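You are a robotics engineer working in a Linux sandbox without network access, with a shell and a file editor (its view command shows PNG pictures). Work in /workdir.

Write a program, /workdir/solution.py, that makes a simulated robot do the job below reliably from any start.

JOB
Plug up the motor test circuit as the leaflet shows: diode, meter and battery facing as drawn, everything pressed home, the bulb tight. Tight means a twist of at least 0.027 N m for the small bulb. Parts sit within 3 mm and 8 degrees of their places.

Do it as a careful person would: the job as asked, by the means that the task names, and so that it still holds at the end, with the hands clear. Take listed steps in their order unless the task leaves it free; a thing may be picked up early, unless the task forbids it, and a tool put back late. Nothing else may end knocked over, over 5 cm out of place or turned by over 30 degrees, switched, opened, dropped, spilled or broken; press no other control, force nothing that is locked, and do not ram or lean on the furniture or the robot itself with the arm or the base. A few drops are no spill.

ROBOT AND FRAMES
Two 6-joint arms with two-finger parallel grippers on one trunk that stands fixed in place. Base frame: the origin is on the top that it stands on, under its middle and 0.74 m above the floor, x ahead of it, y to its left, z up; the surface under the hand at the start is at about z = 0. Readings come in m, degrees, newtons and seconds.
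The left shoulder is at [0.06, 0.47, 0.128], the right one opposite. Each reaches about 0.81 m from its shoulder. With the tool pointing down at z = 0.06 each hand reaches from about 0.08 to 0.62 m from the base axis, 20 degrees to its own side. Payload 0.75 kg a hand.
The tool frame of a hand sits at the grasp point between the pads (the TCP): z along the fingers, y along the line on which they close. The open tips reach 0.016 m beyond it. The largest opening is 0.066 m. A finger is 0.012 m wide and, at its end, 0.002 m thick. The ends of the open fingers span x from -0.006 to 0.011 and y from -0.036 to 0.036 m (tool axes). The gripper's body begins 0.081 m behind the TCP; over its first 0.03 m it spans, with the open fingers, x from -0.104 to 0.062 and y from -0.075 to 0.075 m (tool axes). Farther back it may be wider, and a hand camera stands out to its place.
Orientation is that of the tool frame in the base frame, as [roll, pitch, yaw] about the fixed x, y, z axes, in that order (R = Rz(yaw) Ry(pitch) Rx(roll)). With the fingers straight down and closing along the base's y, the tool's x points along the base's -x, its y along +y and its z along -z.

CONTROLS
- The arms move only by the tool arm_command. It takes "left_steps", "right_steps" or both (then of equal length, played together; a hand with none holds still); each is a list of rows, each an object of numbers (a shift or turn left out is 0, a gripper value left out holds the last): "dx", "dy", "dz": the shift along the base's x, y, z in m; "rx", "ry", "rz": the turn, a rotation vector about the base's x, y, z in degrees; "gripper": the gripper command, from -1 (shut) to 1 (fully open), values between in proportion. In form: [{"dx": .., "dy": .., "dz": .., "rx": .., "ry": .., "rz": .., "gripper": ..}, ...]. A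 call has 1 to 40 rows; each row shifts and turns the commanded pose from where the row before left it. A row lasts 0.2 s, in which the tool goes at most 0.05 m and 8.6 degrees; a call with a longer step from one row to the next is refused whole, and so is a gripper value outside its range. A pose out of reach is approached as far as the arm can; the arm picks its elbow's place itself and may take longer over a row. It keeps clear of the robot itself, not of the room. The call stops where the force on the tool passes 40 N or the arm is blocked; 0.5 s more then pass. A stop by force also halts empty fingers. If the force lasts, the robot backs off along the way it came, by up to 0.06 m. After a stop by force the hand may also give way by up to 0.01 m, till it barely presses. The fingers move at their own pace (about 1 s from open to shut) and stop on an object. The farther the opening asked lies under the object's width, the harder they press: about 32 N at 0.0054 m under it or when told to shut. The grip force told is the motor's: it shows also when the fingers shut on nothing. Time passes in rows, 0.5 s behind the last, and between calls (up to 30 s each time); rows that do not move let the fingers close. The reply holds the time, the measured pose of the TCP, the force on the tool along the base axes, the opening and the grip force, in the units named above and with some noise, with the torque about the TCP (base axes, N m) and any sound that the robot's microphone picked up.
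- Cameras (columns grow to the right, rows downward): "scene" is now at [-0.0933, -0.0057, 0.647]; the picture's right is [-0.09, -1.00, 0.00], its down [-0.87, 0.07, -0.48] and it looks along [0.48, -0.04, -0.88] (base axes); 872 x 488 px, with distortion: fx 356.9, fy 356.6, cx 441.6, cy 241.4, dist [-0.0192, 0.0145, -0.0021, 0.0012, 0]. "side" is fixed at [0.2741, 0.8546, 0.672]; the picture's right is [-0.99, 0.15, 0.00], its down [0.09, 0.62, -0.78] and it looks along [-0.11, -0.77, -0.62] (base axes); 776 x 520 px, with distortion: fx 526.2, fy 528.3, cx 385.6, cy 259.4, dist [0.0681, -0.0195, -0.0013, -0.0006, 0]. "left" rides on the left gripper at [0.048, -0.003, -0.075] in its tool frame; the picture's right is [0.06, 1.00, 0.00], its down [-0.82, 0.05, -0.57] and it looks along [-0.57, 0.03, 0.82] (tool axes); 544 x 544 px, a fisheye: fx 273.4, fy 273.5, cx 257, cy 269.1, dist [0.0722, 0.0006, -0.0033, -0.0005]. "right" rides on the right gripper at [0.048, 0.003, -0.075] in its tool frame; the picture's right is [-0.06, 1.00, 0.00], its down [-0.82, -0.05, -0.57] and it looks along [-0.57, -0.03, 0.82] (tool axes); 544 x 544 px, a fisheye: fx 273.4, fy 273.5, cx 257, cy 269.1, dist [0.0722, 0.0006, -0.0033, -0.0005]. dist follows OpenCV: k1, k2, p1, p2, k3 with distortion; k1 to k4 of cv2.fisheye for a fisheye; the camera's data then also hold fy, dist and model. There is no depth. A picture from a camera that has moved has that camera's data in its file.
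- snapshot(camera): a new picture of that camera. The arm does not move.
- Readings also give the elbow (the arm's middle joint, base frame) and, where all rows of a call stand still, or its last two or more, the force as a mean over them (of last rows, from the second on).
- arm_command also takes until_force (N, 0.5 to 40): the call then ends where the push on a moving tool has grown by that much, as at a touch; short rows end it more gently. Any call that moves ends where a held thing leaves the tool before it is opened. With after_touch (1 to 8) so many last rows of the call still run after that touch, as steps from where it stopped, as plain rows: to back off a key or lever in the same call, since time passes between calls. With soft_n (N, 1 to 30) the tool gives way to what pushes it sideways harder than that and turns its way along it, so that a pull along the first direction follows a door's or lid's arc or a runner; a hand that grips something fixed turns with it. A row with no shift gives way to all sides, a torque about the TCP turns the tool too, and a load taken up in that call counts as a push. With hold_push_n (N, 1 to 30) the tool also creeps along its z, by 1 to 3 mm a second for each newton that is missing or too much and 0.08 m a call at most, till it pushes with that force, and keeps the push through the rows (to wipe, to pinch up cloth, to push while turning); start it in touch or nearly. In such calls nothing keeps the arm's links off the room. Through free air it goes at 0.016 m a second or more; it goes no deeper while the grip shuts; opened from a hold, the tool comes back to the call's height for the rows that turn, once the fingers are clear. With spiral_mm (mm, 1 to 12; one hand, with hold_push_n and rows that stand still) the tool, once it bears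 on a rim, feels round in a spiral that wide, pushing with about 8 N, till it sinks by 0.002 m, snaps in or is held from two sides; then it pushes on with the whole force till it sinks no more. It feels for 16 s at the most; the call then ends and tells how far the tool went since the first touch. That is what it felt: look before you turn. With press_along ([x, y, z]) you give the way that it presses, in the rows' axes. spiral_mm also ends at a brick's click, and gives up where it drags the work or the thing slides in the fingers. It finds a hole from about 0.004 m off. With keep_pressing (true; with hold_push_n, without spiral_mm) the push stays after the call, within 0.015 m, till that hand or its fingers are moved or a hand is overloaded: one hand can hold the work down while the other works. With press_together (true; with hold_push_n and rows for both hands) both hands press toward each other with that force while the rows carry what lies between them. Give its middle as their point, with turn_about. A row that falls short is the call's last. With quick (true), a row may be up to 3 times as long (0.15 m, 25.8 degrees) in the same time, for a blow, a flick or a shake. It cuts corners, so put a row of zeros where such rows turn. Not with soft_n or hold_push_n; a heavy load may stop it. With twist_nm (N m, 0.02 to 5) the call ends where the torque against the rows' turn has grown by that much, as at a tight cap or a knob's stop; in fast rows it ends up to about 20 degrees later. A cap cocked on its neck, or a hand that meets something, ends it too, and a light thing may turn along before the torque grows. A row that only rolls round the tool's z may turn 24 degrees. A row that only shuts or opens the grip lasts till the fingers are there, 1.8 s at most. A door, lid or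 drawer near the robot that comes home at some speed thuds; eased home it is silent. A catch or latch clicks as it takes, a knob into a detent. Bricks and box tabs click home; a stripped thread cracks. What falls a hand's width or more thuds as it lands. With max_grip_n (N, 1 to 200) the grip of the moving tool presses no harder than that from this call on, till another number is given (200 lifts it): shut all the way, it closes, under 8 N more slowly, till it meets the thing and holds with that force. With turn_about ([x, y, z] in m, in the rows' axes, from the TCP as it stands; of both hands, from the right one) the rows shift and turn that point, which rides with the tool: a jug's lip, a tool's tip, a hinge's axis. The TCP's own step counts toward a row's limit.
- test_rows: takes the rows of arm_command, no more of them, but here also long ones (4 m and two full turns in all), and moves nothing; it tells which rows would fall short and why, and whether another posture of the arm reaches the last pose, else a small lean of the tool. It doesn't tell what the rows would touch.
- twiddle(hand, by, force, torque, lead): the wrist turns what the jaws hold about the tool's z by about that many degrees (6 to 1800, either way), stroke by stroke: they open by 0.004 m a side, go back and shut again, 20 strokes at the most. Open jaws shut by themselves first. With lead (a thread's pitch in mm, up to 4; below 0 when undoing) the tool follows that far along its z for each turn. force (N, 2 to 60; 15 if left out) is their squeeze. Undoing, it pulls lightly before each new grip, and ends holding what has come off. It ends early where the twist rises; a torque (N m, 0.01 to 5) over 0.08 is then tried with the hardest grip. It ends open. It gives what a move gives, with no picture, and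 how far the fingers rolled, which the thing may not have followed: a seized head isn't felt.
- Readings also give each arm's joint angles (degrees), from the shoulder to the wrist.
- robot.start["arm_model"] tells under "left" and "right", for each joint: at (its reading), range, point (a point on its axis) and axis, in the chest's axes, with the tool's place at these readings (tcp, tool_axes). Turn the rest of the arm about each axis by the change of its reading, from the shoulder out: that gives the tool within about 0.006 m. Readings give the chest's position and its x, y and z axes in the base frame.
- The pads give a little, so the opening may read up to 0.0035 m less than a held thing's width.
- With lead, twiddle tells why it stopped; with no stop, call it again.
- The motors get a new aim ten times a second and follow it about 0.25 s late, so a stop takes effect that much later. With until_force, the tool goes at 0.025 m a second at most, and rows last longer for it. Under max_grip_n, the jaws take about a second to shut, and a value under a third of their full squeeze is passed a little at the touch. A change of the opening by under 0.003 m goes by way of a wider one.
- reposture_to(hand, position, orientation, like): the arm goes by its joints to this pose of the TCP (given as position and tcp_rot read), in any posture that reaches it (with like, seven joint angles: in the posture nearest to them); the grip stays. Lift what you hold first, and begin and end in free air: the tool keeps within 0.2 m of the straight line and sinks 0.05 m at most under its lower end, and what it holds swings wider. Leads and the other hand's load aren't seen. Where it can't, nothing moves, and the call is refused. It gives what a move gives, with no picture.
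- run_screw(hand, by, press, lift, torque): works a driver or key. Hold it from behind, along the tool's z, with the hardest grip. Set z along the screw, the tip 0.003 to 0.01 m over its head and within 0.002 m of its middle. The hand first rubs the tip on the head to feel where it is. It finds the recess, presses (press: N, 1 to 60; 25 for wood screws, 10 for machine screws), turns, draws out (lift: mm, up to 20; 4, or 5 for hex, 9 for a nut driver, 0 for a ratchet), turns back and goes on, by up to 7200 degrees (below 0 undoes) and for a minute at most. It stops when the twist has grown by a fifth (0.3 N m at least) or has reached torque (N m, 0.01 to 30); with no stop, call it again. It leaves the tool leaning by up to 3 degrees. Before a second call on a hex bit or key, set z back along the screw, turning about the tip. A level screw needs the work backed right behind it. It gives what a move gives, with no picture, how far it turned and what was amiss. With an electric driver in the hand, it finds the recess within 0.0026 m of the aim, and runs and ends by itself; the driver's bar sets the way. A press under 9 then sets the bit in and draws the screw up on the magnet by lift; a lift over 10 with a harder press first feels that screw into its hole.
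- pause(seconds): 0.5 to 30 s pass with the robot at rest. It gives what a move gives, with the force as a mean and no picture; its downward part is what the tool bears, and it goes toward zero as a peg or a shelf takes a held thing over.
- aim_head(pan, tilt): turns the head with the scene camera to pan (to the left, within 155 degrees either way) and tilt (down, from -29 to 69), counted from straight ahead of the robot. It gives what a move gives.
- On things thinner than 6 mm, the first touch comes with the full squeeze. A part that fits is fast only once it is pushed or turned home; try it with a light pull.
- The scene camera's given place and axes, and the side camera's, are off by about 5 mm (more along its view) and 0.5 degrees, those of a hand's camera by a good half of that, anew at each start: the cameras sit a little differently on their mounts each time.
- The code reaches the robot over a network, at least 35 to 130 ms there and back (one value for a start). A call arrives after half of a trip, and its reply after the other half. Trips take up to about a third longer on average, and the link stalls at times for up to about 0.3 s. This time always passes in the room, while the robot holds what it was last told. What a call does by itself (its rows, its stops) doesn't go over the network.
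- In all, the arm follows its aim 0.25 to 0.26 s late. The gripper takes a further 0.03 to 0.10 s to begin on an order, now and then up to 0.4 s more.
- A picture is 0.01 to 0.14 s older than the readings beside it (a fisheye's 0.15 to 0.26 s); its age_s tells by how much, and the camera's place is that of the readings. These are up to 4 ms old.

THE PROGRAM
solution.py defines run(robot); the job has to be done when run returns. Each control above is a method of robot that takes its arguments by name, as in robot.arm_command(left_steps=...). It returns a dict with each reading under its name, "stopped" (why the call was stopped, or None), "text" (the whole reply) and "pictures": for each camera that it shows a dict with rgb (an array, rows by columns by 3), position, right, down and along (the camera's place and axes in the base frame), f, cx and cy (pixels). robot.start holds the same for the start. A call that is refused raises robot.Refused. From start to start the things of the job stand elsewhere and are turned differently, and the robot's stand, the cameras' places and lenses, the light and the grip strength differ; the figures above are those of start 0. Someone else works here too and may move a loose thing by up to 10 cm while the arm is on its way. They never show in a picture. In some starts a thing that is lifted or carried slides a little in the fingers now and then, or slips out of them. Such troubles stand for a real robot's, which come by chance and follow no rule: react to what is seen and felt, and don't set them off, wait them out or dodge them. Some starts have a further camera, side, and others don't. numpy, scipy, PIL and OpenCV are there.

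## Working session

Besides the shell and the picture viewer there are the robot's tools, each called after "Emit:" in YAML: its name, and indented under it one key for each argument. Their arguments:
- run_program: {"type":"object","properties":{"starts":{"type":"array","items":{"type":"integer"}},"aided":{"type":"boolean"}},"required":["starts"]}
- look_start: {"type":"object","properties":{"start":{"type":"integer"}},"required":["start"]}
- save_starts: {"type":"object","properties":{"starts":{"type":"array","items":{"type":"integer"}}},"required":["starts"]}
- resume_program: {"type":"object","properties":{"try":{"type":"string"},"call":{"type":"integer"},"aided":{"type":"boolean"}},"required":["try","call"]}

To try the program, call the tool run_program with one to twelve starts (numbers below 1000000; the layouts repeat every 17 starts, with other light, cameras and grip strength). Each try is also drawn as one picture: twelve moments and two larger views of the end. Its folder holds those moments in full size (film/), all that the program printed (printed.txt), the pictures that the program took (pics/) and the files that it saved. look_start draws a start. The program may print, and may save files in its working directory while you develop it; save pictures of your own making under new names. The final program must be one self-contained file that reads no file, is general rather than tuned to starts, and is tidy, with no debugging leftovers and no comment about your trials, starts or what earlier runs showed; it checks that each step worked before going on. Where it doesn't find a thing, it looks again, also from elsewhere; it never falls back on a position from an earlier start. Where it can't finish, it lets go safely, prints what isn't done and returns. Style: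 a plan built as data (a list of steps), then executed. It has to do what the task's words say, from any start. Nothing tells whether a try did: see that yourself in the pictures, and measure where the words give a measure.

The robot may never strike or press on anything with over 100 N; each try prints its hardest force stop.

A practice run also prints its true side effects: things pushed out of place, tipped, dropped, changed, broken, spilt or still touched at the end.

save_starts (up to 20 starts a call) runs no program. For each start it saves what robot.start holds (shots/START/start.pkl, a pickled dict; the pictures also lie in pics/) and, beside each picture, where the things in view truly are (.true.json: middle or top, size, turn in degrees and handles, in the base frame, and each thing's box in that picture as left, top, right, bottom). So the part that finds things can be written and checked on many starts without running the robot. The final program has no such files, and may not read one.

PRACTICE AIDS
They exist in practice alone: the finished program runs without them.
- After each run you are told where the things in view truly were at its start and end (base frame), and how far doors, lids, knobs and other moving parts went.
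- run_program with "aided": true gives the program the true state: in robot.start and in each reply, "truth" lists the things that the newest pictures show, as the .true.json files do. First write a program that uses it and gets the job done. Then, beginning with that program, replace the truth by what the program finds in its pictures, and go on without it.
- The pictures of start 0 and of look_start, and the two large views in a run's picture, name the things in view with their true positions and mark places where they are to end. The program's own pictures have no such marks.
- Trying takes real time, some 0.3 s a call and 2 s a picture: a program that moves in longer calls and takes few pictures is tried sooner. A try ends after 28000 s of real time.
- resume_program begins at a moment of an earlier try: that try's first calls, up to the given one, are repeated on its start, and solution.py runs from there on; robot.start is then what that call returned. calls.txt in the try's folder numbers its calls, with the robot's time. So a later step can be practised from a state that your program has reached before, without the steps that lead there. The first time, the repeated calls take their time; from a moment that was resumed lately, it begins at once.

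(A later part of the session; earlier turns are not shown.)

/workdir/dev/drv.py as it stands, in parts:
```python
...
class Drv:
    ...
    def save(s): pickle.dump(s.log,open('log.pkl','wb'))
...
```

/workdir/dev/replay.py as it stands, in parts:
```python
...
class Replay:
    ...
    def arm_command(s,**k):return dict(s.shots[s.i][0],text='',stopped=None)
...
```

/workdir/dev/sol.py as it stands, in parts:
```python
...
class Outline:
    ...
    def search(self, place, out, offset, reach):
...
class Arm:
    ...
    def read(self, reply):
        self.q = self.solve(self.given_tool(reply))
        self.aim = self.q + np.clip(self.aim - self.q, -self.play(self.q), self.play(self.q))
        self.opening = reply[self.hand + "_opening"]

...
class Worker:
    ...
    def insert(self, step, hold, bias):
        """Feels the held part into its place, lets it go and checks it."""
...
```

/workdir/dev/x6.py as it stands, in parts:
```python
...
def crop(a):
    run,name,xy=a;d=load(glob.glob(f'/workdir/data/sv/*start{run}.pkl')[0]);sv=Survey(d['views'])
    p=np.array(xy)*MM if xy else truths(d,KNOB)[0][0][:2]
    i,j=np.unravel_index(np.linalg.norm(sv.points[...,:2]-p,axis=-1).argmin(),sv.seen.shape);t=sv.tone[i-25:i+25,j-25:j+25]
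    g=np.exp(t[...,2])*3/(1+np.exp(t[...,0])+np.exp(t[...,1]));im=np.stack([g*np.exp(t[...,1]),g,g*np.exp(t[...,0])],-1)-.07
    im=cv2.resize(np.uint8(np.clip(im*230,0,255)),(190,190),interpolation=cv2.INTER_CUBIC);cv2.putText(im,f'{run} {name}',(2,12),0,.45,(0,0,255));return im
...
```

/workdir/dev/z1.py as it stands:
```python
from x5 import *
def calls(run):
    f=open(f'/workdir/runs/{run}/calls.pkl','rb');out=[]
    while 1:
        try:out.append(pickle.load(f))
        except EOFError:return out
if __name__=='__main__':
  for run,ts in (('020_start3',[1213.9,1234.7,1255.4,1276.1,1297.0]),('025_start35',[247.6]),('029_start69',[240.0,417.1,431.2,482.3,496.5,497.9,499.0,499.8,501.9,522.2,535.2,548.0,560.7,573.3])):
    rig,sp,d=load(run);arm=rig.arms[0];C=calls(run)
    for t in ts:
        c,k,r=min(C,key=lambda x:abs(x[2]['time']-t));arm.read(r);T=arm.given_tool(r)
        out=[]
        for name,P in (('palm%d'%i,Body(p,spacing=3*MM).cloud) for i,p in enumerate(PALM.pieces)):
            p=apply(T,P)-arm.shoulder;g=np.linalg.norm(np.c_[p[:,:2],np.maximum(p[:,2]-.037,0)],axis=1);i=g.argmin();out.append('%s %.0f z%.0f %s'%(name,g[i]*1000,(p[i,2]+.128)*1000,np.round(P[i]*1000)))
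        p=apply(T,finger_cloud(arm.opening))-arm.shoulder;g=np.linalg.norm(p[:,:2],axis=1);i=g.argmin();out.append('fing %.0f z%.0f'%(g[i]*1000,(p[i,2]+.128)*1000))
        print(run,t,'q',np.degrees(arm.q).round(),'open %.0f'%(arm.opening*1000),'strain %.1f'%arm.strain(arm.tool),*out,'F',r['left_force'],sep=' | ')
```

Emit:
resume_program:
  try: "029_start69"
  call: 272
  aided: true

```text
start 69: the program ran to its end; ended at 537 s after 14 calls; force stops 0; side effects: none; picture: runs/030_start69/film.png
truly, at the start (base frame, m): link plug middle [0.14, 0.347, 0.007], turned 3.0 degrees; current meter middle [0.332, 0.339, 0.019], turned 132.0 degrees; bulb holder middle [0.224, 0.361, 0.01], turned 49.0 degrees; link plug middle [0.234, 0.144, 0.019], turned 59.0 degrees; fuse plug middle [0.208, 0.195, 0.022], turned -72.0 degrees; battery plug middle [0.407, 0.341, 0.022], turned -96.0 degrees; diode plug middle [0.39, -0.468, 0.018], turned 17.0 degrees; link plug middle [0.23, -0.448, 0.018], turned -14.0 degrees; resistor plug middle [0.213, -0.223, 0.022], turned -177.0 degrees; motor plug middle [0.275, -0.345, 0.028], turned -18.0 degrees; link plug middle [0.128, -0.183, 0.019], turned 51.0 degrees; speed control middle [0.458, -0.418, 0.02], turned -106.0 degrees; small bulb middle [0.401, 0.237, 0.026], turned 48.0 degrees; control knob middle [0.148, 0.163, 0.02], turned 120.0 degrees; test propeller middle [0.174, -0.32, 0.027], turned -90.0 degrees; motor test board middle [0.29, -0.05, 0.024], turned -90.0 degrees
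truly, at the end (base frame, m): link plug middle [0.171, 0.416, 0.007], turned 5.0 degrees; current meter middle [0.332, 0.339, 0.019], turned 132.0 degrees; bulb holder middle [0.159, 0.011, 0.022], turned 51.0 degrees; link plug middle [0.291, 0.058, 0.04], turned -90.0 degrees; fuse plug middle [0.208, 0.195, 0.022], turned -72.0 degrees; battery plug middle [0.406, 0.341, 0.021], turned -96.0 degrees; diode plug middle [0.39, -0.468, 0.018], turned 17.0 degrees; link plug middle [0.291, -0.158, 0.04], turned -90.0 degrees; resistor plug middle [0.213, -0.223, 0.022], turned -177.0 degrees; motor plug middle [0.275, -0.345, 0.028], turned -18.0 degrees; link plug middle [0.347, -0.159, 0.04], turned 90.0 degrees; speed control middle [0.458, -0.418, 0.02], turned -106.0 degrees; small bulb middle [0.401, 0.237, 0.026], turned 48.0 degrees; control knob middle [0.148, 0.163, 0.02], turned 120.0 degrees; test propeller middle [0.174, -0.32, 0.027], turned -90.0 degrees; blue club t-shirt middle [0.57, -0.462, 0.037], its own corners (two of the hem, then the upper outer ends) [[0.582, -0.53, 0.002], [0.552, -0.485, 0.002], [0.56, -0.352, 0.001], [0.633, -0.476, 0.005]], the middle of its top edge [0.577, -0.425, 0.056], 17% lying open
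496.5 [0.1818, 0.4061, 0.076] [-138.2, -0.5, 90.6] [14.0, -2.9, 0.0, 136.1, 9.3, 87.7, -79.1] F [1.7, -1.0, 6.4] open 0.0659 0.0 None []
498.3 [0.1815, 0.4062, 0.0757] [-138.1, -0.5, 90.6] [14.0, -2.8, 0.0, 136.2, 9.3, 87.7, -79.1] F [0.5, -1.0, 6.0] open 0.0659 0.1 None []
499.4 [0.1816, 0.407, 0.0755] [-138.0, -0.4, 90.5] [13.8, -2.7, 0.0, 136.2, 9.2, 87.7, -79.4] F [-0.9, 0.4, 3.8] open 0.0597 0.0 None []
500.4 [0.1814, 0.4069, 0.0754] [-138.0, -0.4, 90.4] [13.9, -2.7, 0.0, 136.3, 9.2, 87.7, -79.4] F [1.7, 1.4, 3.4] open 0.0542 0.0 None []
501.7 [0.18, 0.4071, 0.0763] [-137.6, -0.4, 90.4] [13.9, -2.7, 0.0, 136.3, 9.3, 88.0, -79.4] F [-2.5, 1.3, 9.4] open 0.0472 3.2 None []
503.9 [0.1783, 0.407, 0.0772] [-136.9, -0.3, 90.4] [13.9, -2.7, 0.0, 136.4, 9.4, 88.5, -79.5] F [-6.5, -0.4, 14.3] open 0.0413 5.8 None []
509.4 [0.1783, 0.407, 0.0772] [-136.9, -0.3, 90.5] [13.9, -2.7, 0.0, 136.4, 9.4, 88.6, -79.5] F [-4.7, 1.0, 13.4] open 0.041 5.4 None []
515.0 [0.1783, 0.407, 0.0772] [-136.8, -0.3, 90.5] [13.8, -2.6, 0.0, 136.4, 9.5, 88.6, -79.5] F [-4.1, 0.4, 13.8] open 0.041 4.9 None []
520.5 [0.1783, 0.407, 0.0772] [-136.8, -0.3, 90.5] [13.8, -2.6, 0.0, 136.4, 9.5, 88.6, -79.5] F [-3.5, 0.5, 13.6] open 0.041 5.0 None []
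526.1 [0.1784, 0.407, 0.0771] [-136.7, -0.3, 90.5] [13.8, -2.5, 0.0, 136.4, 9.5, 88.6, -79.5] F [-3.7, 0.7, 13.5] open 0.041 5.5 None []
531.6 [0.1784, 0.407, 0.0771] [-136.7, -0.3, 90.5] [13.8, -2.5, 0.0, 136.3, 9.5, 88.6, -79.5] F [-2.9, 0.7, 13.9] open 0.041 5.5 None []
537.2 [0.1784, 0.407, 0.0771] [-136.7, -0.3, 90.5] [13.8, -2.5, 0.0, 136.3, 9.5, 88.6, -79.5] F [-2.7, 0.9, 13.5] open 0.041 5.3 None []
```

```bash
cd /workdir/runs/030_start69; ls . pics | head -30; python3 - <<'E'
from PIL import Image
import os
fs=[f for f in('z_scene.png','z_scene2.png','z_side.png') if os.path.exists(f)]
W=Image.new('RGB',(1300,1000))
for i,f in enumerate(fs[:2]):
    im=Image.open(f).convert('RGB').crop((286,120,606,420)).resize((640,600),Image.LANCZOS).point(lambda v:int(255*(v/255)**.5));W.paste(im,(i*650,0))
if len(fs)>2:W.paste(Image.open(fs[2]).convert('RGB').point(lambda v:int(255*(v/255)**.5)),(0,500))
W.save('/workdir/v/a.png')
E
```

```text
.:
calls.txt
film
film.png
pics
printed.txt
solution.py
z_scene.png
z_scene2.png
z_side.png

pics:
317_scene.json
317_scene.png
318_side.json
318_side.png
330_scene.json
330_scene.png
```

View /workdir/v/a.png

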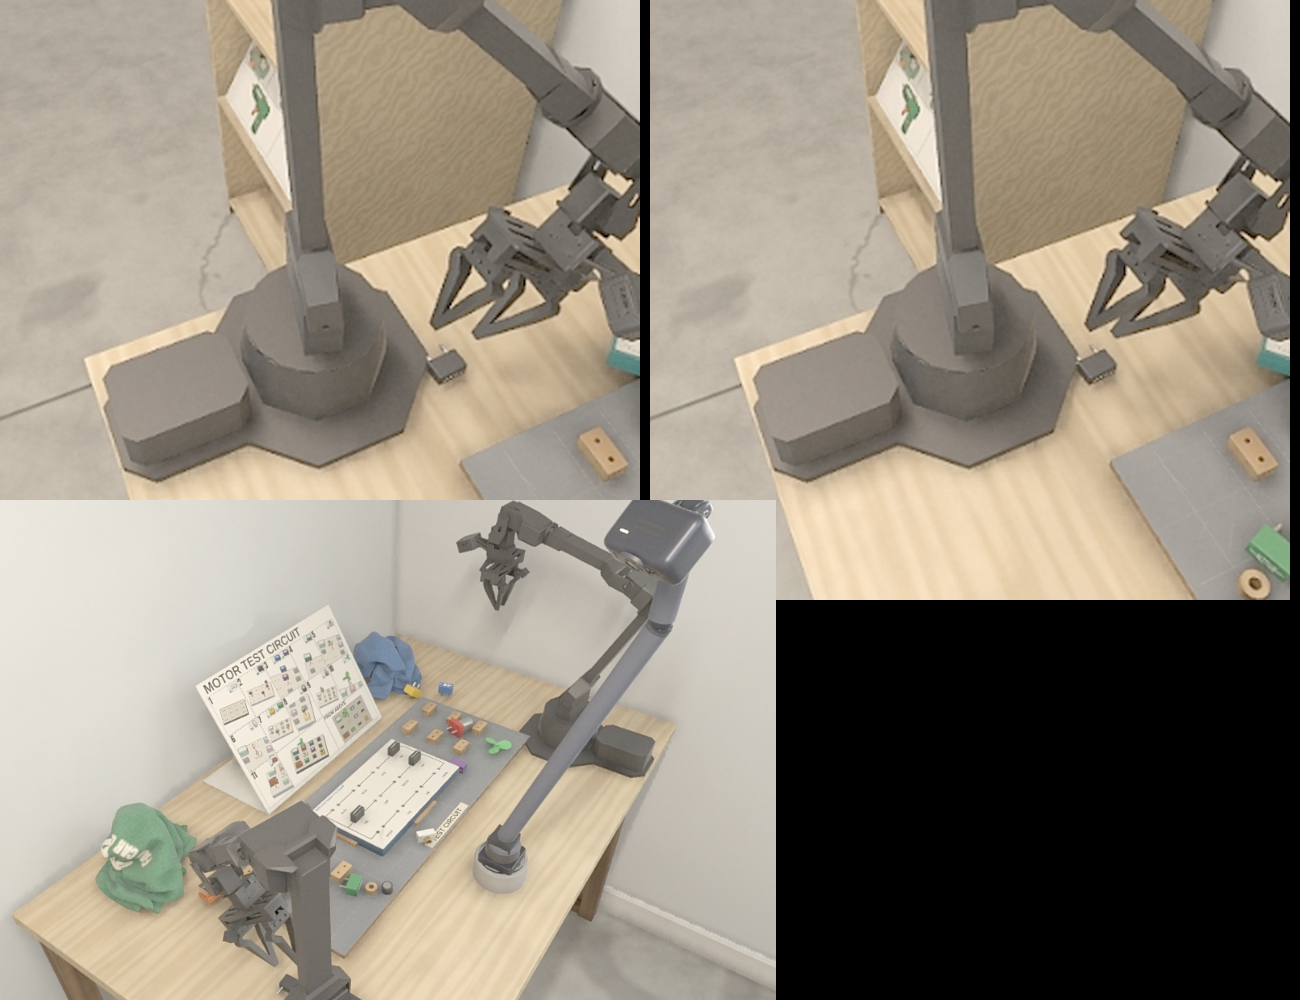

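```bash
cd /workdir/dev; cat > z5.py <<'E'
from z1 import *
import re
for run in sorted(glob.glob('/workdir/runs/02[5689]_*')):
    n=run.split('/')[-1]
    try:L=open(run+'/trace.txt').read().split('\n')
    except Exception:continue
    w=[re.search(r'wind (-?\d+) (\w+) Tz (\S+)',l).groups() for l in L if '  wind ' in l]
    if w:print(n,' '.join('%s%s(%s)'%(a,'*' if b=='True' else '',c) for a,b,c in w))
C=calls('029_start73')
for c,k,r in C:
    if k.get('twist_nm'):print(r['time'],r['left_opening'],r['left_wrist_torque'],[t for t in r.get('truth',[]) if 'small bulb' in t['name']])
E
python3 z5.py | cut -c1-700
```

```text
025_start34 320(0.05) 320(0.03) 263*(-0.08) 8*(-0.05)
025_start35 320(0.04) 319(0.02) 275*(-0.09) 5*(-0.12)
025_start36 320(0.08) 319(0.1) 292*(-0.04) 21*(-0.11)
025_start37 320(0.06) 320(0.03) 271*(-0.09) 7*(-0.06)
025_start38 320(0.06) 320(0.01) 264*(-0.06) 19*(-0.09)
025_start41 320(0.08) 320(0.0) 290*(-0.05) 7*(-0.05)
025_start43 319(0.05) 320(0.01) 245*(-0.05) 12*(-0.06)
025_start44 320(0.0) 320(0.07) 301*(-0.08) 14*(-0.07)
025_start47 320(0.07) 320(0.04) 260*(-0.08) 6*(-0.02)
025_start49 320(0.06) 319(0.08) 311*(-0.03) 35*(-0.04)
025_start50 319(0.05) 319(0.1) 308*(-0.07) 9*(-0.13)
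028_start55 320(0.07) 320(0.06) 283*(-0.11) 10*(-0.07)
028_start56 320(0.06) 320(0.06) 286*(-0.09) 15*(-0.09)
028_start57 320(0.03) 320(0.01) 273*(-0.07) 90*(-0.07) 42*(-0.1) 10*(-0.04)
028_start58 320(-0.03) 320(0.01) 258*(-0.02) 8*(-0.04)
028_start59 320(0.04) 320(0.04) 264*(-0.11) 9*(-0.12)
028_start60 320(0.03) 320(0.03) 318*(-0.11) 5*(-0.06)
028_start61 320(0.04) 320(0.01) 307*(-0.08) 8*(-0.09)
028_start62 320(0.01) 320(0.05) 314*(-0.1) 31*(-0.1)
028_start63 320(0.01) 320(0.08) 298*(-0.01) 319(0.14) 9*(-0.04) 27*(-0.05)
028_start64 320(0.0) 320(0.02) 259*(-0.08) 41*(-0.09)
028_start66 320(-0.01) 320(0.09) 285*(-0.1) 13*(-0.08)
028_start67 320(0.11) 320(0.06) 265*(-0.1) 35*(-0.13)
029_start65 320(0.06) 320(0.07) 266*(-0.09) 83(-0.02) 83(-0.03) 73*(-0.09) 29*(-0.08) 13*(-0.11)
029_start68 320(0.0) 320(0.01) 282*(-0.12) 146(-0.03)
029_start70 320(0.05) 319(0.11) 293*(-0.07) 34*(-0.08)
029_start71 320(0.03) 320(0.0) 254*(-0.11) 10*(-0.03)
029_start72 320(0.04) 320(0.02) 261*(-0.05) 7*(-0.07)
029_start73 320(0.01) 320(0.0) 308*(-0.08) 126*(-0.09) 32*(-0.05)
029_start74 320(0.02) 320(0.02) 278*(-0.11) 7*(-0.06)
029_start75 320(0.02) 320(0.04) 258*(-0.01) 6*(-0.05)
029_start76 320(0.03) 320(0.07) 298*(-0.08) 6*(-0.08)
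029_start77 320(0.02) 320(0.06) 260*(-0.08) 44*(-0.05)
029_start78 320(0.02) 320(-0.01) 260*(-0.06) 110*(-0.09) 22*(-0.06) 5*(-0.07)
723.0 0.0141 [-0.02, -0.13, 0.01] [{'name': 'small bulb', 'centre': [0.341, 0.034, 0.07], 'size': [0.015, 0.015, 0.028], 'yaw': 118.0, 'tilt': 2, 'foot_top_z': [0.055, 0.084]}]
751.0 0.0141 [-0.11, -0.2, 0.0] [{'name': 'small bulb', 'centre': [0.341, 0.034, 0.068], 'size': [0.015, 0.015, 0.028], 'yaw': 154.0, 'tilt': 1, 'foot_top_z': [0.054, 0.083]}]
778.0 0.0138 [-0.25, -0.28, -0.08] [{'name': 'small bulb', 'centre': [0.341, 0.035, 0.067], 'size': [0.015, 0.015, 0.028], 'yaw': -149.0, 'tilt': 0, 'foot_top_z': [0.052, 0.081]}]
803.4 0.0138 [-0.04, 0.04, -0.09] [{'name': 'small bulb', 'centre': [0.341, 0.035, 0.067], 'size': [0.015, 0.015, 0.028], 'yaw': -150.0, 'tilt': 0, 'foot_top_z': [0.052, 0.081]}]
819.6 0.0141 [-0.36, -0.28, -0.05] [{'name': 'small bulb', 'centre': [0.341, 0.035, 0.067], 'size': [0.015, 0.015, 0.028], 'yaw': -150.0, 'tilt': 0, 'foot_top_z': [0.052, 0.081]}]
```

```bash
cd /workdir/dev; cat > z6.py <<'E'
from z1 import *
for run in sorted(glob.glob('/workdir/runs/02[3589]_*')):
    n=run.split('/')[-1]
    try:C=calls(n)
    except Exception:continue
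    out=[];last=None;hand=None
    for i,(c,k,r) in enumerate(C):
        if k.get('twist_nm'):
            h='left' if 'left_steps' in k else 'right'
            b=[t for t in r.get('truth',[]) if 'small bulb' in t['name']];p=[t for t in C[i-1][2].get('truth',[]) if 'small bulb' in t['name']]
            roll=abs(r[h+'_joint angles'][6]-C[i-1][2][h+'_joint angles'][6])
            if b and p:out.append('%.0f/%.0f%s z%.0f'%(roll,(p[0]['yaw']-b[0]['yaw']+20)%360-20,'*' if r['stopped'] else '',b[0]['centre'][2]*1000))
            else:out.append('%.0f/?'%roll)
    if out:print(n,' | '.join(out))
E
python3 z6.py | cut -c1-200; grep -i -h "bulb" /workdir/runs/029_start70/printed.txt | head
```

```text
023_start19 320/321 z70 | 319/321 z68 | 286/269* z67 | 26/0* z67
023_start20 320/321 z69 | 320/322 z68 | 252/250* z67 | 13/-2* z67
023_start22 320/325 z70 | 320/323 z68 | 285/268* z67 | 18/-2* z67
023_start23 320/322 z70 | 319/321 z68 | 288/267* z67 | 28/1* z67
023_start24 320/319 z70 | 320/322 z68 | 260/259* z67 | 11/-6* z67
023_start26 320/319 z70 | 320/324 z68 | 284/280* z67 | 7/-5* z67
023_start27 319/320 z70 | 320/320 z68 | 278/275* z67 | 5/-4* z67
023_start28 320/322 z70 | 319/322 z68 | 270/245* z67 | 17/3* z67
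023_start30 320/320 z70 | 319/316 z68 | 319/265 z67 | 10/-7* z67 | 13/1* z67
023_start31 320/322 z70 | 320/321 z68 | 262/253* z66 | 6/-8* z67
023_start32 320/321 z70 | 320/321 z68 | 261/259* z67 | 5/-5* z67
023_start33 320/322 z69 | 320/320 z68 | 281/255* z67 | 46/0* z67
025_start34 320/317 z70 | 320/322 z68 | 263/258* z67 | 8/-4* z67
025_start35 320/320 z69 | 320/323 z68 | 275/272* z66 | 5/-3* z67
025_start36 320/322 z70 | 319/324 z68 | 292/249* z67 | 21/4* z67
025_start37 320/320 z70 | 320/323 z68 | 271/269* z67 | 7/-6* z67
025_start38 320/320 z70 | 320/323 z68 | 264/251* z67 | 19/3* z67
025_start41 320/321 z70 | 320/321 z68 | 290/277* z66 | 7/-8* z67
025_start43 319/321 z70 | 320/323 z68 | 245/246* z67 | 12/3* z67
025_start44 320/317 z70 | 320/322 z68 | 301/275* z67 | 14/2* z67
025_start47 320/321 z69 | 320/321 z68 | 260/256* z67 | 6/-6* z67
025_start49 320/320 z70 | 319/323 z68 | 311/268* z66 | 35/5* z67
025_start50 319/319 z70 | 320/323 z68 | 308/303* z67 | 9/-3* z67
028_start55 320/319 z70 | 320/320 z68 | 283/274* z67 | 10/-3* z67
028_start56 320/320 z70 | 320/321 z68 | 286/284* z67 | 16/-3* z67
028_start57 320/321 z70 | 320/321 z68 | 273/257* z67 | 90/-5* z68 | 42/0* z67 | 10/-3* z67
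028_start58 320/323 z70 | 320/322 z68 | 258/254* z67 | 8/-7* z67
028_start59 320/320 z69 | 320/319 z68 | 264/259* z66 | 10/-6* z67
028_start60 320/321 z70 | 320/321 z68 | 318/316* z67 | 5/-9* z67
028_start61 320/325 z70 | 320/324 z68 | 307/249* z67 | 8/-4* z67
028_start62 320/320 z70 | 320/321 z68 | 314/309* z67 | 31/1* z67
028_start63 320/319 z69 | 320/320 z68 | 298/275* z67 | 319/1 z66 | 9/-7* z67 | 27/4* z67
028_start64 320/319 z70 | 320/322 z68 | 259/256* z67 | 41/-5* z67
028_start66 320/322 z70 | 320/322 z68 | 285/283* z67 | 13/-4* z67
028_start67 320/322 z70 | 320/322 z68 | 265/253* z67 | 35/-3* z67
029_start65 320/318 z69 | 320/319 z68 | 266/253* z67 | 84/9* z67 | 83/0* z67 | 73/-1* z67 | 29/-1* z67 | 13/-4* z67
029_start68 320/320 z70 | 320/321 z68 | 282/266* z67 | 146/6* z69
029_start70 320/321 z69 | 319/323 z68 | 294/254* z67 | 34/2* z67
029_start71 320/320 z70 | 320/320 z68 | 254/255* z67 | 10/-3* z67
029_start72 320/320 z70 | 320/322 z68 | 261/254* z67 | 8/-4* z67
029_start73 320/321 z70 | 320/324 z68 | 308/303* z67 | 126/0* z67 | 32/0* z67
029_start74 320/317 z69 | 320/320 z68 | 278/275* z67 | 7/-6* z67
029_start75 320/321 z70 | 320/321 z68 | 258/257* z67 | 6/-5* z67
029_start76 320/319 z70 | 320/323 z68 | 298/297* z67 | 6/-6* z67
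029_start77 320/320 z70 | 320/321 z68 | 260/257* z66 | 44/-3* z67
029_start78 320/320 z70 | 320/321 z68 | 260/257* z67 | 110/-4* z67 | 22/2* z67 | 5/-4* z67
```

```bash
cd /workdir/dev; cat > z7.py <<'E'
from z1 import *
for n in sys.argv[1:]:
    C=calls(n);on=0;print(n)
    for i,(c,k,r) in enumerate(C):
        h='left' if 'left_steps' in k else 'right'
        if k.get('twist_nm') and r['stopped'] and not on:on=1;first=i
        if on and i<first+16 or on and i%60==0:
            b=[t for t in r.get('truth',[]) if 'small bulb' in t['name']];H=[t for t in r.get('truth',[]) if 'holder' in t['name']]
            print('  ',r['time'],'WIND' if k.get('twist_nm') else 'shut' if k.get('max_grip_n') else '    ','q5 %.1f'%r[h+'_joint angles'][6],'open %.1f'%(r[h+'_opening']*1000),'Tz',r[h+'_wrist_torque'][2],[(t['yaw'],t['tilt'],t['centre'][2]) for t in b+H])
E
python3 z7.py 029_start72 029_start76 028_start60; grep -il "twist\|tight" /workdir/runs/029_start72/* 2>/dev/null; python3 - <<'E'
import sys
sys.path.insert(0,'/workdir/dev')
from z1 import *
C=calls('029_start72')
print([t for t in C[-3][2]['truth'] if 'bulb' in t['name']])
E
```

```text
029_start72
   976.3 WIND q5 -99.2 open 14.0 Tz -0.05 [(-24.0, 0, 0.067), (-90.0, 0, 0.042)]
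   977.8      q5 -99.1 open 28.1 Tz -0.01 [(-24.0, 0, 0.067), (-90.0, 0, 0.042)]
   979.4      q5 -98.7 open 28.1 Tz -0.04 [(-24.0, 0, 0.067), (-90.0, 0, 0.042)]
   987.3      q5 162.3 open 28.1 Tz -0.01 [(-24.0, 0, 0.067), (-90.0, 0, 0.042)]
   988.2      q5 162.4 open 28.1 Tz -0.03 [(-24.0, 0, 0.067), (-90.0, 0, 0.042)]
   989.9      q5 161.9 open 28.1 Tz 0.05 [(-24.0, 0, 0.067), (-90.0, 0, 0.042)]
   991.4      q5 161.8 open 28.1 Tz 0.03 [(-24.0, 0, 0.067), (-90.0, 0, 0.042)]
   992.2      q5 162.0 open 28.1 Tz -0.03 [(-24.0, 0, 0.067), (-90.0, 0, 0.042)]
   993.0      q5 162.0 open 28.1 Tz 0.03 [(-24.0, 0, 0.067), (-90.0, 0, 0.042)]
   995.2 shut q5 162.0 open 14.0 Tz -0.02 [(-24.0, 0, 0.067), (-90.0, 0, 0.042)]
   996.4 WIND q5 154.5 open 14.0 Tz -0.07 [(-20.0, 0, 0.067), (-90.0, 0, 0.042)]
   997.8      q5 154.6 open 28.1 Tz -0.01 [(-20.0, 0, 0.067), (-90.0, 0, 0.042)]
   999.5      q5 154.9 open 28.1 Tz 0.02 [(-20.0, 0, 0.067), (-90.0, 0, 0.042)]
   1003.3      q5 62.2 open 28.1 Tz 0.04 [(-20.0, 0, 0.067), (-90.0, 0, 0.042)]
   1004.1      q5 61.8 open 24.2 Tz 0.0 [(-20.0, 0, 0.067), (-90.0, 0, 0.042)]
   1005.9      q5 61.8 open 24.2 Tz 0.0 [(-20.0, 0, 0.067), (-90.0, 0, 0.042)]
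   1057.5      q5 17.6 open 49.1 Tz 0.01 [(-20.0, 0, 0.067), (-90.0, 0, 0.042)]
   1190.5      q5 115.6 open 46.8 Tz -0.03 [(-20.0, 0, 0.067), (-90.0, 0, 0.042)]
029_start76
   946.3 WIND q5 -136.0 open 13.8 Tz -0.08 [(12.0, 1, 0.067), (-90.0, 1, 0.042)]
   947.3      q5 -135.8 open 27.8 Tz -0.03 [(12.0, 1, 0.067), (-90.0, 1, 0.042)]
   948.9      q5 -135.5 open 27.8 Tz -0.05 [(12.0, 1, 0.067), (-90.0, 1, 0.042)]
   957.6      q5 162.2 open 27.8 Tz -0.02 [(12.0, 1, 0.067), (-90.0, 1, 0.042)]
   958.4      q5 162.4 open 27.8 Tz -0.04 [(12.0, 1, 0.067), (-90.0, 1, 0.042)]
   960.1      q5 162.4 open 27.8 Tz 0.03 [(12.0, 1, 0.067), (-90.0, 1, 0.042)]
   961.0      q5 162.0 open 27.8 Tz 0.04 [(12.0, 1, 0.067), (-90.0, 1, 0.042)]
   961.8      q5 162.0 open 27.8 Tz -0.02 [(12.0, 1, 0.067), (-90.0, 1, 0.042)]
   962.6      q5 162.0 open 27.8 Tz -0.03 [(12.0, 1, 0.067), (-90.0, 1, 0.042)]
   964.0 shut q5 162.0 open 14.0 Tz -0.02 [(12.0, 1, 0.067), (-90.0, 1, 0.042)]
   965.2 WIND q5 155.8 open 13.8 Tz -0.08 [(18.0, 1, 0.067), (-90.0, 1, 0.042)]
   966.2      q5 156.1 open 28.8 Tz -0.05 [(17.0, 1, 0.067), (-90.0, 1, 0.042)]
   967.8      q5 156.2 open 28.8 Tz 0.05 [(17.0, 1, 0.067), (-90.0, 1, 0.042)]
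   971.3      q5 67.4 open 28.8 Tz 0.04 [(17.0, 1, 0.067), (-90.0, 1, 0.042)]
   972.2      q5 67.1 open 23.8 Tz 0.03 [(17.0, 1, 0.067), (-90.0, 1, 0.042)]
   974.0      q5 67.2 open 23.8 Tz -0.04 [(17.0, 1, 0.067), (-90.0, 1, 0.042)]
   1010.9      q5 30.7 open 39.8 Tz -0.2 [(17.0, 0, 0.066), (-90.0, 0, 0.042)]
   1134.5      q5 -129.1 open 35.0 Tz -0.16 [(17.0, 0, 0.067), (-90.0, 0, 0.042)]
   1267.3      q5 113.8 open 62.0 Tz 0.02 [(17.0, 0, 0.067), (-90.0, 0, 0.042)]
028_start60
   875.6 WIND q5 -155.8 open 13.8 Tz -0.11 [(-178.0, 0, 0.067), (-90.0, 0, 0.042)]
   877.4      q5 -155.7 open 27.8 Tz 0.02 [(-178.0, 0, 0.067), (-90.0, 0, 0.042)]
   879.0      q5 -155.2 open 27.8 Tz 0.0 [(-178.0, 0, 0.067), (-90.0, 0, 0.042)]
   887.7      q5 149.9 open 27.8 Tz -0.01 [(-178.0, 0, 0.067), (-90.0, 0, 0.042)]
   888.9      q5 162.4 open 27.8 Tz -0.03 [(-178.0, 0, 0.067), (-90.0, 0, 0.042)]
   889.6      q5 162.4 open 27.8 Tz -0.04 [(-178.0, 0, 0.067), (-90.0, 0, 0.042)]
   891.1      q5 161.9 open 27.8 Tz 0.01 [(-178.0, 0, 0.067), (-90.0, 0, 0.042)]
   892.5      q5 162.3 open 27.8 Tz 0.02 [(-178.0, 0, 0.067), (-90.0, 0, 0.042)]
   893.3      q5 162.2 open 27.8 Tz 0.03 [(-178.0, 0, 0.067), (-90.0, 0, 0.042)]
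   894.1      q5 161.9 open 27.8 Tz 0.01 [(-178.0, 0, 0.067), (-90.0, 0, 0.042)]
   895.6 shut q5 161.9 open 13.9 Tz -0.01 [(-178.0, 0, 0.067), (-90.0, 1, 0.042)]
   896.6 WIND q5 157.0 open 13.8 Tz -0.06 [(-169.0, 0, 0.067), (-90.0, 0, 0.042)]
   898.0      q5 157.4 open 28.8 Tz 0.04 [(-169.0, 0, 0.067), (-90.0, 0, 0.042)]
   899.6      q5 157.7 open 28.8 Tz 0.0 [(-169.0, 0, 0.067), (-90.0, 0, 0.042)]
   907.9      q5 -122.1 open 28.8 Tz 0.09 [(-169.0, 0, 0.067), (-90.0, 0, 0.042)]
   908.9      q5 -122.3 open 23.8 Tz 0.01 [(-169.0, 0, 0.067), (-90.0, 0, 0.042)]
   994.7      q5 -64.4 open 34.8 Tz -0.31 [(-169.0, 0, 0.067), (-90.0, 0, 0.042)]
   1121.0      q5 31.3 open 50.8 Tz 0.07 [(-169.0, 0, 0.067), (-90.0, 0, 0.042)]
   1269.7      q5 41.9 open 66.0 Tz 0.32 [(-169.0, 0, 0.067), (-90.0, 0, 0.042)]
/workdir/runs/029_start72/calls.pkl
/workdir/runs/029_start72/trace.txt
[{'name': 'bulb holder', 'centre': [0.29, -0.014, 0.042], 'size': [0.036, 0.02, 0.04], 'yaw': -90.0, 'tilt': 0, 'foot_top_z': [0.022, 0.062]}, {'name': 'small bulb', 'centre': [0.29, -0.014, 0.067], 'size': [0.015, 0.015, 0.028], 'yaw': -20.0, 'tilt': 0, 'foot_top_z': [0.052, 0.081]}]
```

```bash
cd /workdir; grep -n -B3 -A3 " 976.3 s" runs/029_start72/calls.txt; cat > solution.py <<'E'
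import numpy as np
from scipy.spatial.transform import Rotation
def run(robot):
    def yaw(r):
        b=[t for t in r.get('truth',[]) if 'small bulb' in t['name']]
        return (b[0]['yaw'],b[0]['tilt'],b[0]['centre'][2]) if b else None
    def show(tag,r):print(tag,r['time'],'q5',r['left_joint angles'][6],'Tz',r['left_wrist_torque'][2],'Fz',r['left_force'][2],'open',r['left_opening'],r['left_grasp_force'],yaw(r),(r['stopped'] or '')[:60],r.get('heard',''));return r
    r=show('start',robot.start)
    z=Rotation.from_euler('xyz',r['left_tcp_rot'],degrees=True).as_matrix()[:,2]
    row=lambda a:dict(zip(('rx','ry','rz'),(a*z).tolist()))
    S=[{'dx':0}]
    show('fwd',robot.arm_command(left_steps=[row(10)]*21+S*2,hold_push_n=1.5,press_along=[0,0,-1]))
    for i in range(26):show('+3',robot.arm_command(left_steps=[row(3)]+S*4))
    for i in range(20):show('-2',robot.arm_command(left_steps=[row(-2)]+S*4))
    for g in (2,3,5,8,12,18):
        robot.arm_command(left_steps=[{'gripper':-.3}])
        robot.arm_command(left_steps=[row(-8)]*(5 if g>2 else 1)+S)
        show('grip %d'%g,robot.arm_command(left_steps=[{'gripper':-1}]+S*6,max_grip_n=g))
        for i in range(2):show('   +20',robot.arm_command(left_steps=[row(4)]*5+S*4))
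E
```

```text
519-519 966.6 s arm_command
520-520 967.4 s arm_command
521-521 969.3 s arm_command
522:522 976.3 s arm_command
523-523 977.8 s arm_command
524-524 979.4 s arm_command
525-525 987.3 s arm_command
```

Emit:
resume_program:
  try: "029_start72"
  call: 521
  aided: true

```text
start 72: the program ran to its end; ended at 1113 s after 77 calls; force stops 0; side effects: circuit bulb is still touched; picture: runs/031_start72/film.png
truly, at the start (base frame, m): link plug middle [0.278, 0.238, 0.019], turned 100.0 degrees; current meter middle [0.089, 0.238, 0.019], turned 12.0 degrees; bulb holder middle [0.428, 0.266, 0.022], turned -111.0 degrees; link plug middle [0.155, -0.072, 0.019], turned -135.0 degrees; fuse plug middle [0.312, 0.288, 0.032], turned 74.0 degrees; battery plug middle [0.172, 0.068, 0.027], turned 69.0 degrees; diode plug middle [0.485, -0.37, 0.01], turned 69.0 degrees; link plug middle [0.364, -0.452, 0.007], turned -4.0 degrees; resistor plug middle [0.329, -0.228, 0.022], turned -156.0 degrees; motor plug middle [0.122, -0.249, 0.04], turned 76.0 degrees; link plug middle [0.417, -0.432, 0.018], turned -32.0 degrees; speed control middle [0.349, -0.372, 0.029], turned 80.0 degrees; small bulb middle [0.108, 0.193, 0.014], turned -101.0 degrees; control knob middle [0.435, 0.34, 0.008], turned 95.0 degrees; test propeller middle [0.174, -0.32, 0.027], turned -90.0 degrees; motor test board middle [0.29, -0.05, 0.024], turned -90.0 degrees
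truly, at the end (base frame, m): link plug middle [0.291, 0.057, 0.04], turned -90.0 degrees; current meter middle [0.347, 0.057, 0.041], turned -90.0 degrees; bulb holder middle [0.291, -0.015, 0.042], turned -90.0 degrees; link plug middle [0.347, -0.159, 0.04], turned 90.0 degrees; fuse plug middle [0.313, 0.288, 0.032], turned 74.0 degrees; battery plug middle [0.172, 0.068, 0.027], turned 70.0 degrees; diode plug middle [0.347, -0.087, 0.04], turned -90.0 degrees; link plug middle [0.235, -0.087, 0.04], turned -90.0 degrees; resistor plug middle [0.291, -0.087, 0.041], turned -90.0 degrees; motor plug middle [0.122, -0.249, 0.04], turned 76.0 degrees; link plug middle [0.291, -0.159, 0.04], turned -90.0 degrees; speed control middle [0.349, -0.372, 0.029], turned 80.0 degrees; small bulb middle [0.292, -0.015, 0.067], turned -27.0 degrees; control knob middle [0.435, 0.34, 0.008], turned 95.0 degrees; test propeller middle [0.174, -0.321, 0.027], turned -90.0 degrees; motor test board middle [0.291, -0.051, 0.024], turned -90.0 degrees
z -0.05 Fz 6.4 open 0.0137 14.7 (-17.0, 1, 0.067)  
-2 1029.2 q5 -111.7 Tz -0.12 Fz 1.4 open 0.0137 14.8 (-15.0, 1, 0.067)  
-2 1031.0 q5 -109.4 Tz -0.04 Fz 3.2 open 0.0137 14.6 (-13.0, 1, 0.067)  
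-2 1032.6 q5 -107.7 Tz -0.13 Fz 2.0 open 0.0137 14.4 (-11.0, 1, 0.067)  
-2 1034.3 q5 -105.4 Tz -0.03 Fz 5.2 open 0.0137 14.7 (-10.0, 1, 0.067)  
-2 1035.9 q5 -103.9 Tz -0.07 Fz 1.7 open 0.0137 14.1 (-8.0, 1, 0.067)  
-2 1037.5 q5 -101.5 Tz -0.08 Fz 0.4 open 0.0137 14.7 (-6.0, 1, 0.067)  
-2 1039.2 q5 -99.2 Tz 0.0 Fz 10.1 open 0.0137 13.9 (-4.0, 1, 0.067)  
-2 1040.9 q5 -97.6 Tz -0.07 Fz 0.8 open 0.0137 14.3 (-2.0, 1, 0.067)  
-2 1042.5 q5 -95.7 Tz 0.0 Fz 5.3 open 0.0137 14.4 (0.0, 1, 0.067)  
-2 1044.2 q5 -93.8 Tz -0.09 Fz 0.8 open 0.0137 14.8 (2.0, 1, 0.067)  
-2 1045.8 q5 -91.4 Tz -0.06 Fz 0.9 open 0.0137 14.4 (4.0, 1, 0.067)  
-2 1047.5 q5 -89.9 Tz -0.05 Fz 2.8 open 0.0137 14.5 (6.0, 1, 0.067)  
-2 1049.1 q5 -87.5 Tz 0.0 Fz 7.3 open 0.014 15.3 (8.0, 1, 0.067)  
-2 1050.8 q5 -85.8 Tz 0.0 Fz 8.7 open 0.014 14.9 (9.0, 1, 0.067)  
grip 2 1056.1 q5 -77.3 Tz 0.02 Fz -0.4 open 0.0144 3.4 (10.0, 1, 0.067)  
   +20 1058.6 q5 -97.0 Tz 0.05 Fz 6.2 open 0.0148 2.0 (-6.0, 0, 0.067)  
   +20 1059.9 q5 -103.7 Tz -0.06 Fz -1.2 open 0.0137 1.1 (-6.0, 0, 0.067) stopped in row 4 (left hand): the held thing left the tool;  
grip 3 1066.4 q5 -63.6 Tz 0.0 Fz 1.8 open 0.0144 2.9 (-6.0, 0, 0.067)  
   +20 1068.8 q5 -83.2 Tz 0.03 Fz 4.9 open 0.0144 2.5 (-13.0, 1, 0.067)  
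   +20 1070.5 q5 -96.3 Tz -0.07 Fz -0.3 open 0.0137 1.3 (-13.0, 1, 0.067) stopped in row 5 (left hand): the held thing left the tool;  
grip 5 1076.4 q5 -56.3 Tz 0.02 Fz 2.9 open 0.014 6.6 (-13.0, 1, 0.067)  
   +20 1078.8 q5 -75.7 Tz 0.07 Fz 5.9 open 0.0144 4.9 (-21.0, 1, 0.067)  
   +20 1081.3 q5 -95.9 Tz 0.05 Fz 5.2 open 0.0133 3.7 (-22.0, 1, 0.067)  
grip 8 1087.1 q5 -56.3 Tz -0.01 Fz 0.3 open 0.0144 6.2 (-22.0, 1, 0.067)  
   +20 1089.5 q5 -75.9 Tz 0.03 Fz 10.8 open 0.0144 7.7 (-27.0, 1, 0.067)  
   +20 1092.0 q5 -95.8 Tz 0.07 Fz 10.1 open 0.0144 7.5 (-27.0, 1, 0.067)  
grip 12 1097.5 q5 -56.2 Tz -0.03 Fz 2.2 open 0.014 11.9 (-27.0, 2, 0.067)  
   +20 1100.0 q5 -75.4 Tz 0.09 Fz 1.9 open 0.014 11.4 (-27.0, 1, 0.067)  
   +20 1102.4 q5 -95.4 Tz 0.09 Fz 8.9 open 0.014 12.0 (-27.0, 1, 0.067)  
grip 18 1107.7 q5 -56.5 Tz 0.05 Fz 2.2 open 0.014 15.0 (-27.0, 1, 0.067)  
   +20 1110.2 q5 -75.7 Tz 0.13 Fz 2.6 open 0.0137 14.0 (-27.0, 1, 0.067)  
   +20 1112.6 q5 -95.4 Tz 0.09 Fz 4.9 open 0.014 14.3 (-27.0, 1, 0.067)
```

```bash
cd /workdir; cut -c1-120 runs/031_start72/printed.txt | head -40
```

```text
start 969.3 q5 162.0 Tz 0.0 Fz -0.2 open 0.014 14.1 (-130.0, 1, 0.068)  
fwd 974.5 q5 -47.4 Tz 0.06 Fz 14.4 open 0.014 13.1 (21.0, 1, 0.067)  
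+3 976.2 q5 -50.6 Tz 0.05 Fz 10.9 open 0.014 13.4 (18.0, 1, 0.067)  
+3 977.8 q5 -53.2 Tz 0.04 Fz 5.1 open 0.014 12.8 (15.0, 1, 0.067)  
+3 979.5 q5 -56.2 Tz 0.0 Fz 13.0 open 0.014 13.1 (12.0, 1, 0.067)  
+3 981.1 q5 -59.1 Tz 0.08 Fz 10.2 open 0.014 13.6 (9.0, 1, 0.067)  
+3 982.8 q5 -62.2 Tz 0.06 Fz 6.6 open 0.014 13.4 (6.0, 1, 0.067)  
+3 984.4 q5 -65.2 Tz 0.06 Fz 4.9 open 0.014 13.3 (3.0, 1, 0.067)  
+3 986.1 q5 -68.0 Tz 0.04 Fz 10.8 open 0.014 13.8 (0.0, 1, 0.067)  
+3 987.7 q5 -71.2 Tz 0.05 Fz 15.7 open 0.014 13.1 (-3.0, 1, 0.067)  
+3 989.4 q5 -73.9 Tz 0.04 Fz 16.4 open 0.014 13.8 (-6.0, 1, 0.067)  
+3 991.0 q5 -77.0 Tz 0.06 Fz 13.5 open 0.014 13.3 (-9.0, 1, 0.067)  
+3 992.7 q5 -79.9 Tz 0.1 Fz 12.2 open 0.014 13.4 (-12.0, 1, 0.067)  
+3 994.4 q5 -82.8 Tz 0.09 Fz 15.8 open 0.014 13.7 (-14.0, 1, 0.067)  
+3 996.0 q5 -85.9 Tz 0.11 Fz 15.4 open 0.014 13.3 (-16.0, 1, 0.066)  
+3 997.7 q5 -88.9 Tz 0.02 Fz 1.9 open 0.014 13.2 (-18.0, 1, 0.067)  
+3 999.4 q5 -91.7 Tz 0.09 Fz 4.2 open 0.014 13.5 (-21.0, 1, 0.067)  
+3 1001.0 q5 -94.6 Tz 0.11 Fz 15.0 open 0.014 13.6 (-23.0, 1, 0.066)  
+3 1002.8 q5 -98.0 Tz 0.06 Fz 8.0 open 0.014 13.6 (-26.0, 1, 0.067)  
+3 1004.4 q5 -100.6 Tz 0.14 Fz 12.7 open 0.014 13.1 (-27.0, 1, 0.067)  
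+3 1006.1 q5 -103.7 Tz 0.17 Fz 12.2 open 0.014 13.5 (-27.0, 1, 0.067)  
+3 1007.7 q5 -106.4 Tz 0.12 Fz 15.1 open 0.014 13.5 (-27.0, 1, 0.067)  
+3 1009.4 q5 -109.8 Tz 0.1 Fz 7.8 open 0.014 13.3 (-27.0, 1, 0.067)  
+3 1011.0 q5 -112.6 Tz 0.1 Fz 12.6 open 0.014 13.5 (-27.0, 1, 0.067)  
+3 1012.7 q5 -115.8 Tz 0.09 Fz 10.4 open 0.014 13.4 (-27.0, 1, 0.067)  
+3 1014.3 q5 -118.5 Tz 0.15 Fz 10.5 open 0.014 13.1 (-27.0, 1, 0.067)  
+3 1016.0 q5 -121.6 Tz 0.13 Fz 3.0 open 0.014 13.1 (-27.0, 1, 0.067)  
+3 1017.6 q5 -124.8 Tz 0.09 Fz 13.8 open 0.014 15.5 (-27.0, 1, 0.067)  
-2 1019.2 q5 -123.5 Tz -0.06 Fz 7.3 open 0.014 15.3 (-26.0, 1, 0.067)  
-2 1020.9 q5 -121.3 Tz -0.08 Fz 6.1 open 0.014 14.6 (-24.0, 1, 0.067)  
-2 1022.5 q5 -119.8 Tz -0.14 Fz 1.0 open 0.014 15.5 (-22.0, 1, 0.067)  
-2 1024.2 q5 -117.7 Tz -0.09 Fz 5.7 open 0.014 15.0 (-20.0, 1, 0.067)  
-2 1025.8 q5 -115.8 Tz -0.12 Fz 2.0 open 0.0137 14.7 (-19.0, 1, 0.067)  
-2 1027.5 q5 -113.6 Tz -0.05 Fz 6.4 open 0.0137 14.7 (-17.0, 1, 0.067)  
-2 1029.2 q5 -111.7 Tz -0.12 Fz 1.4 open 0.0137 14.8 (-15.0, 1, 0.067)  
-2 1031.0 q5 -109.4 Tz -0.04 Fz 3.2 open 0.0137 14.6 (-13.0, 1, 0.067)  
-2 1032.6 q5 -107.7 Tz -0.13 Fz 2.0 open 0.0137 14.4 (-11.0, 1, 0.067)  
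-2 1034.3 q5 -105.4 Tz -0.03 Fz 5.2 open 0.0137 14.7 (-10.0, 1, 0.067)  
-2 1035.9 q5 -103.9 Tz -0.07 Fz 1.7 open 0.0137 14.1 (-8.0, 1, 0.067)  
-2 1037.5 q5 -101.5 Tz -0.08 Fz 0.4 open 0.0137 14.7 (-6.0, 1, 0.067)  
```

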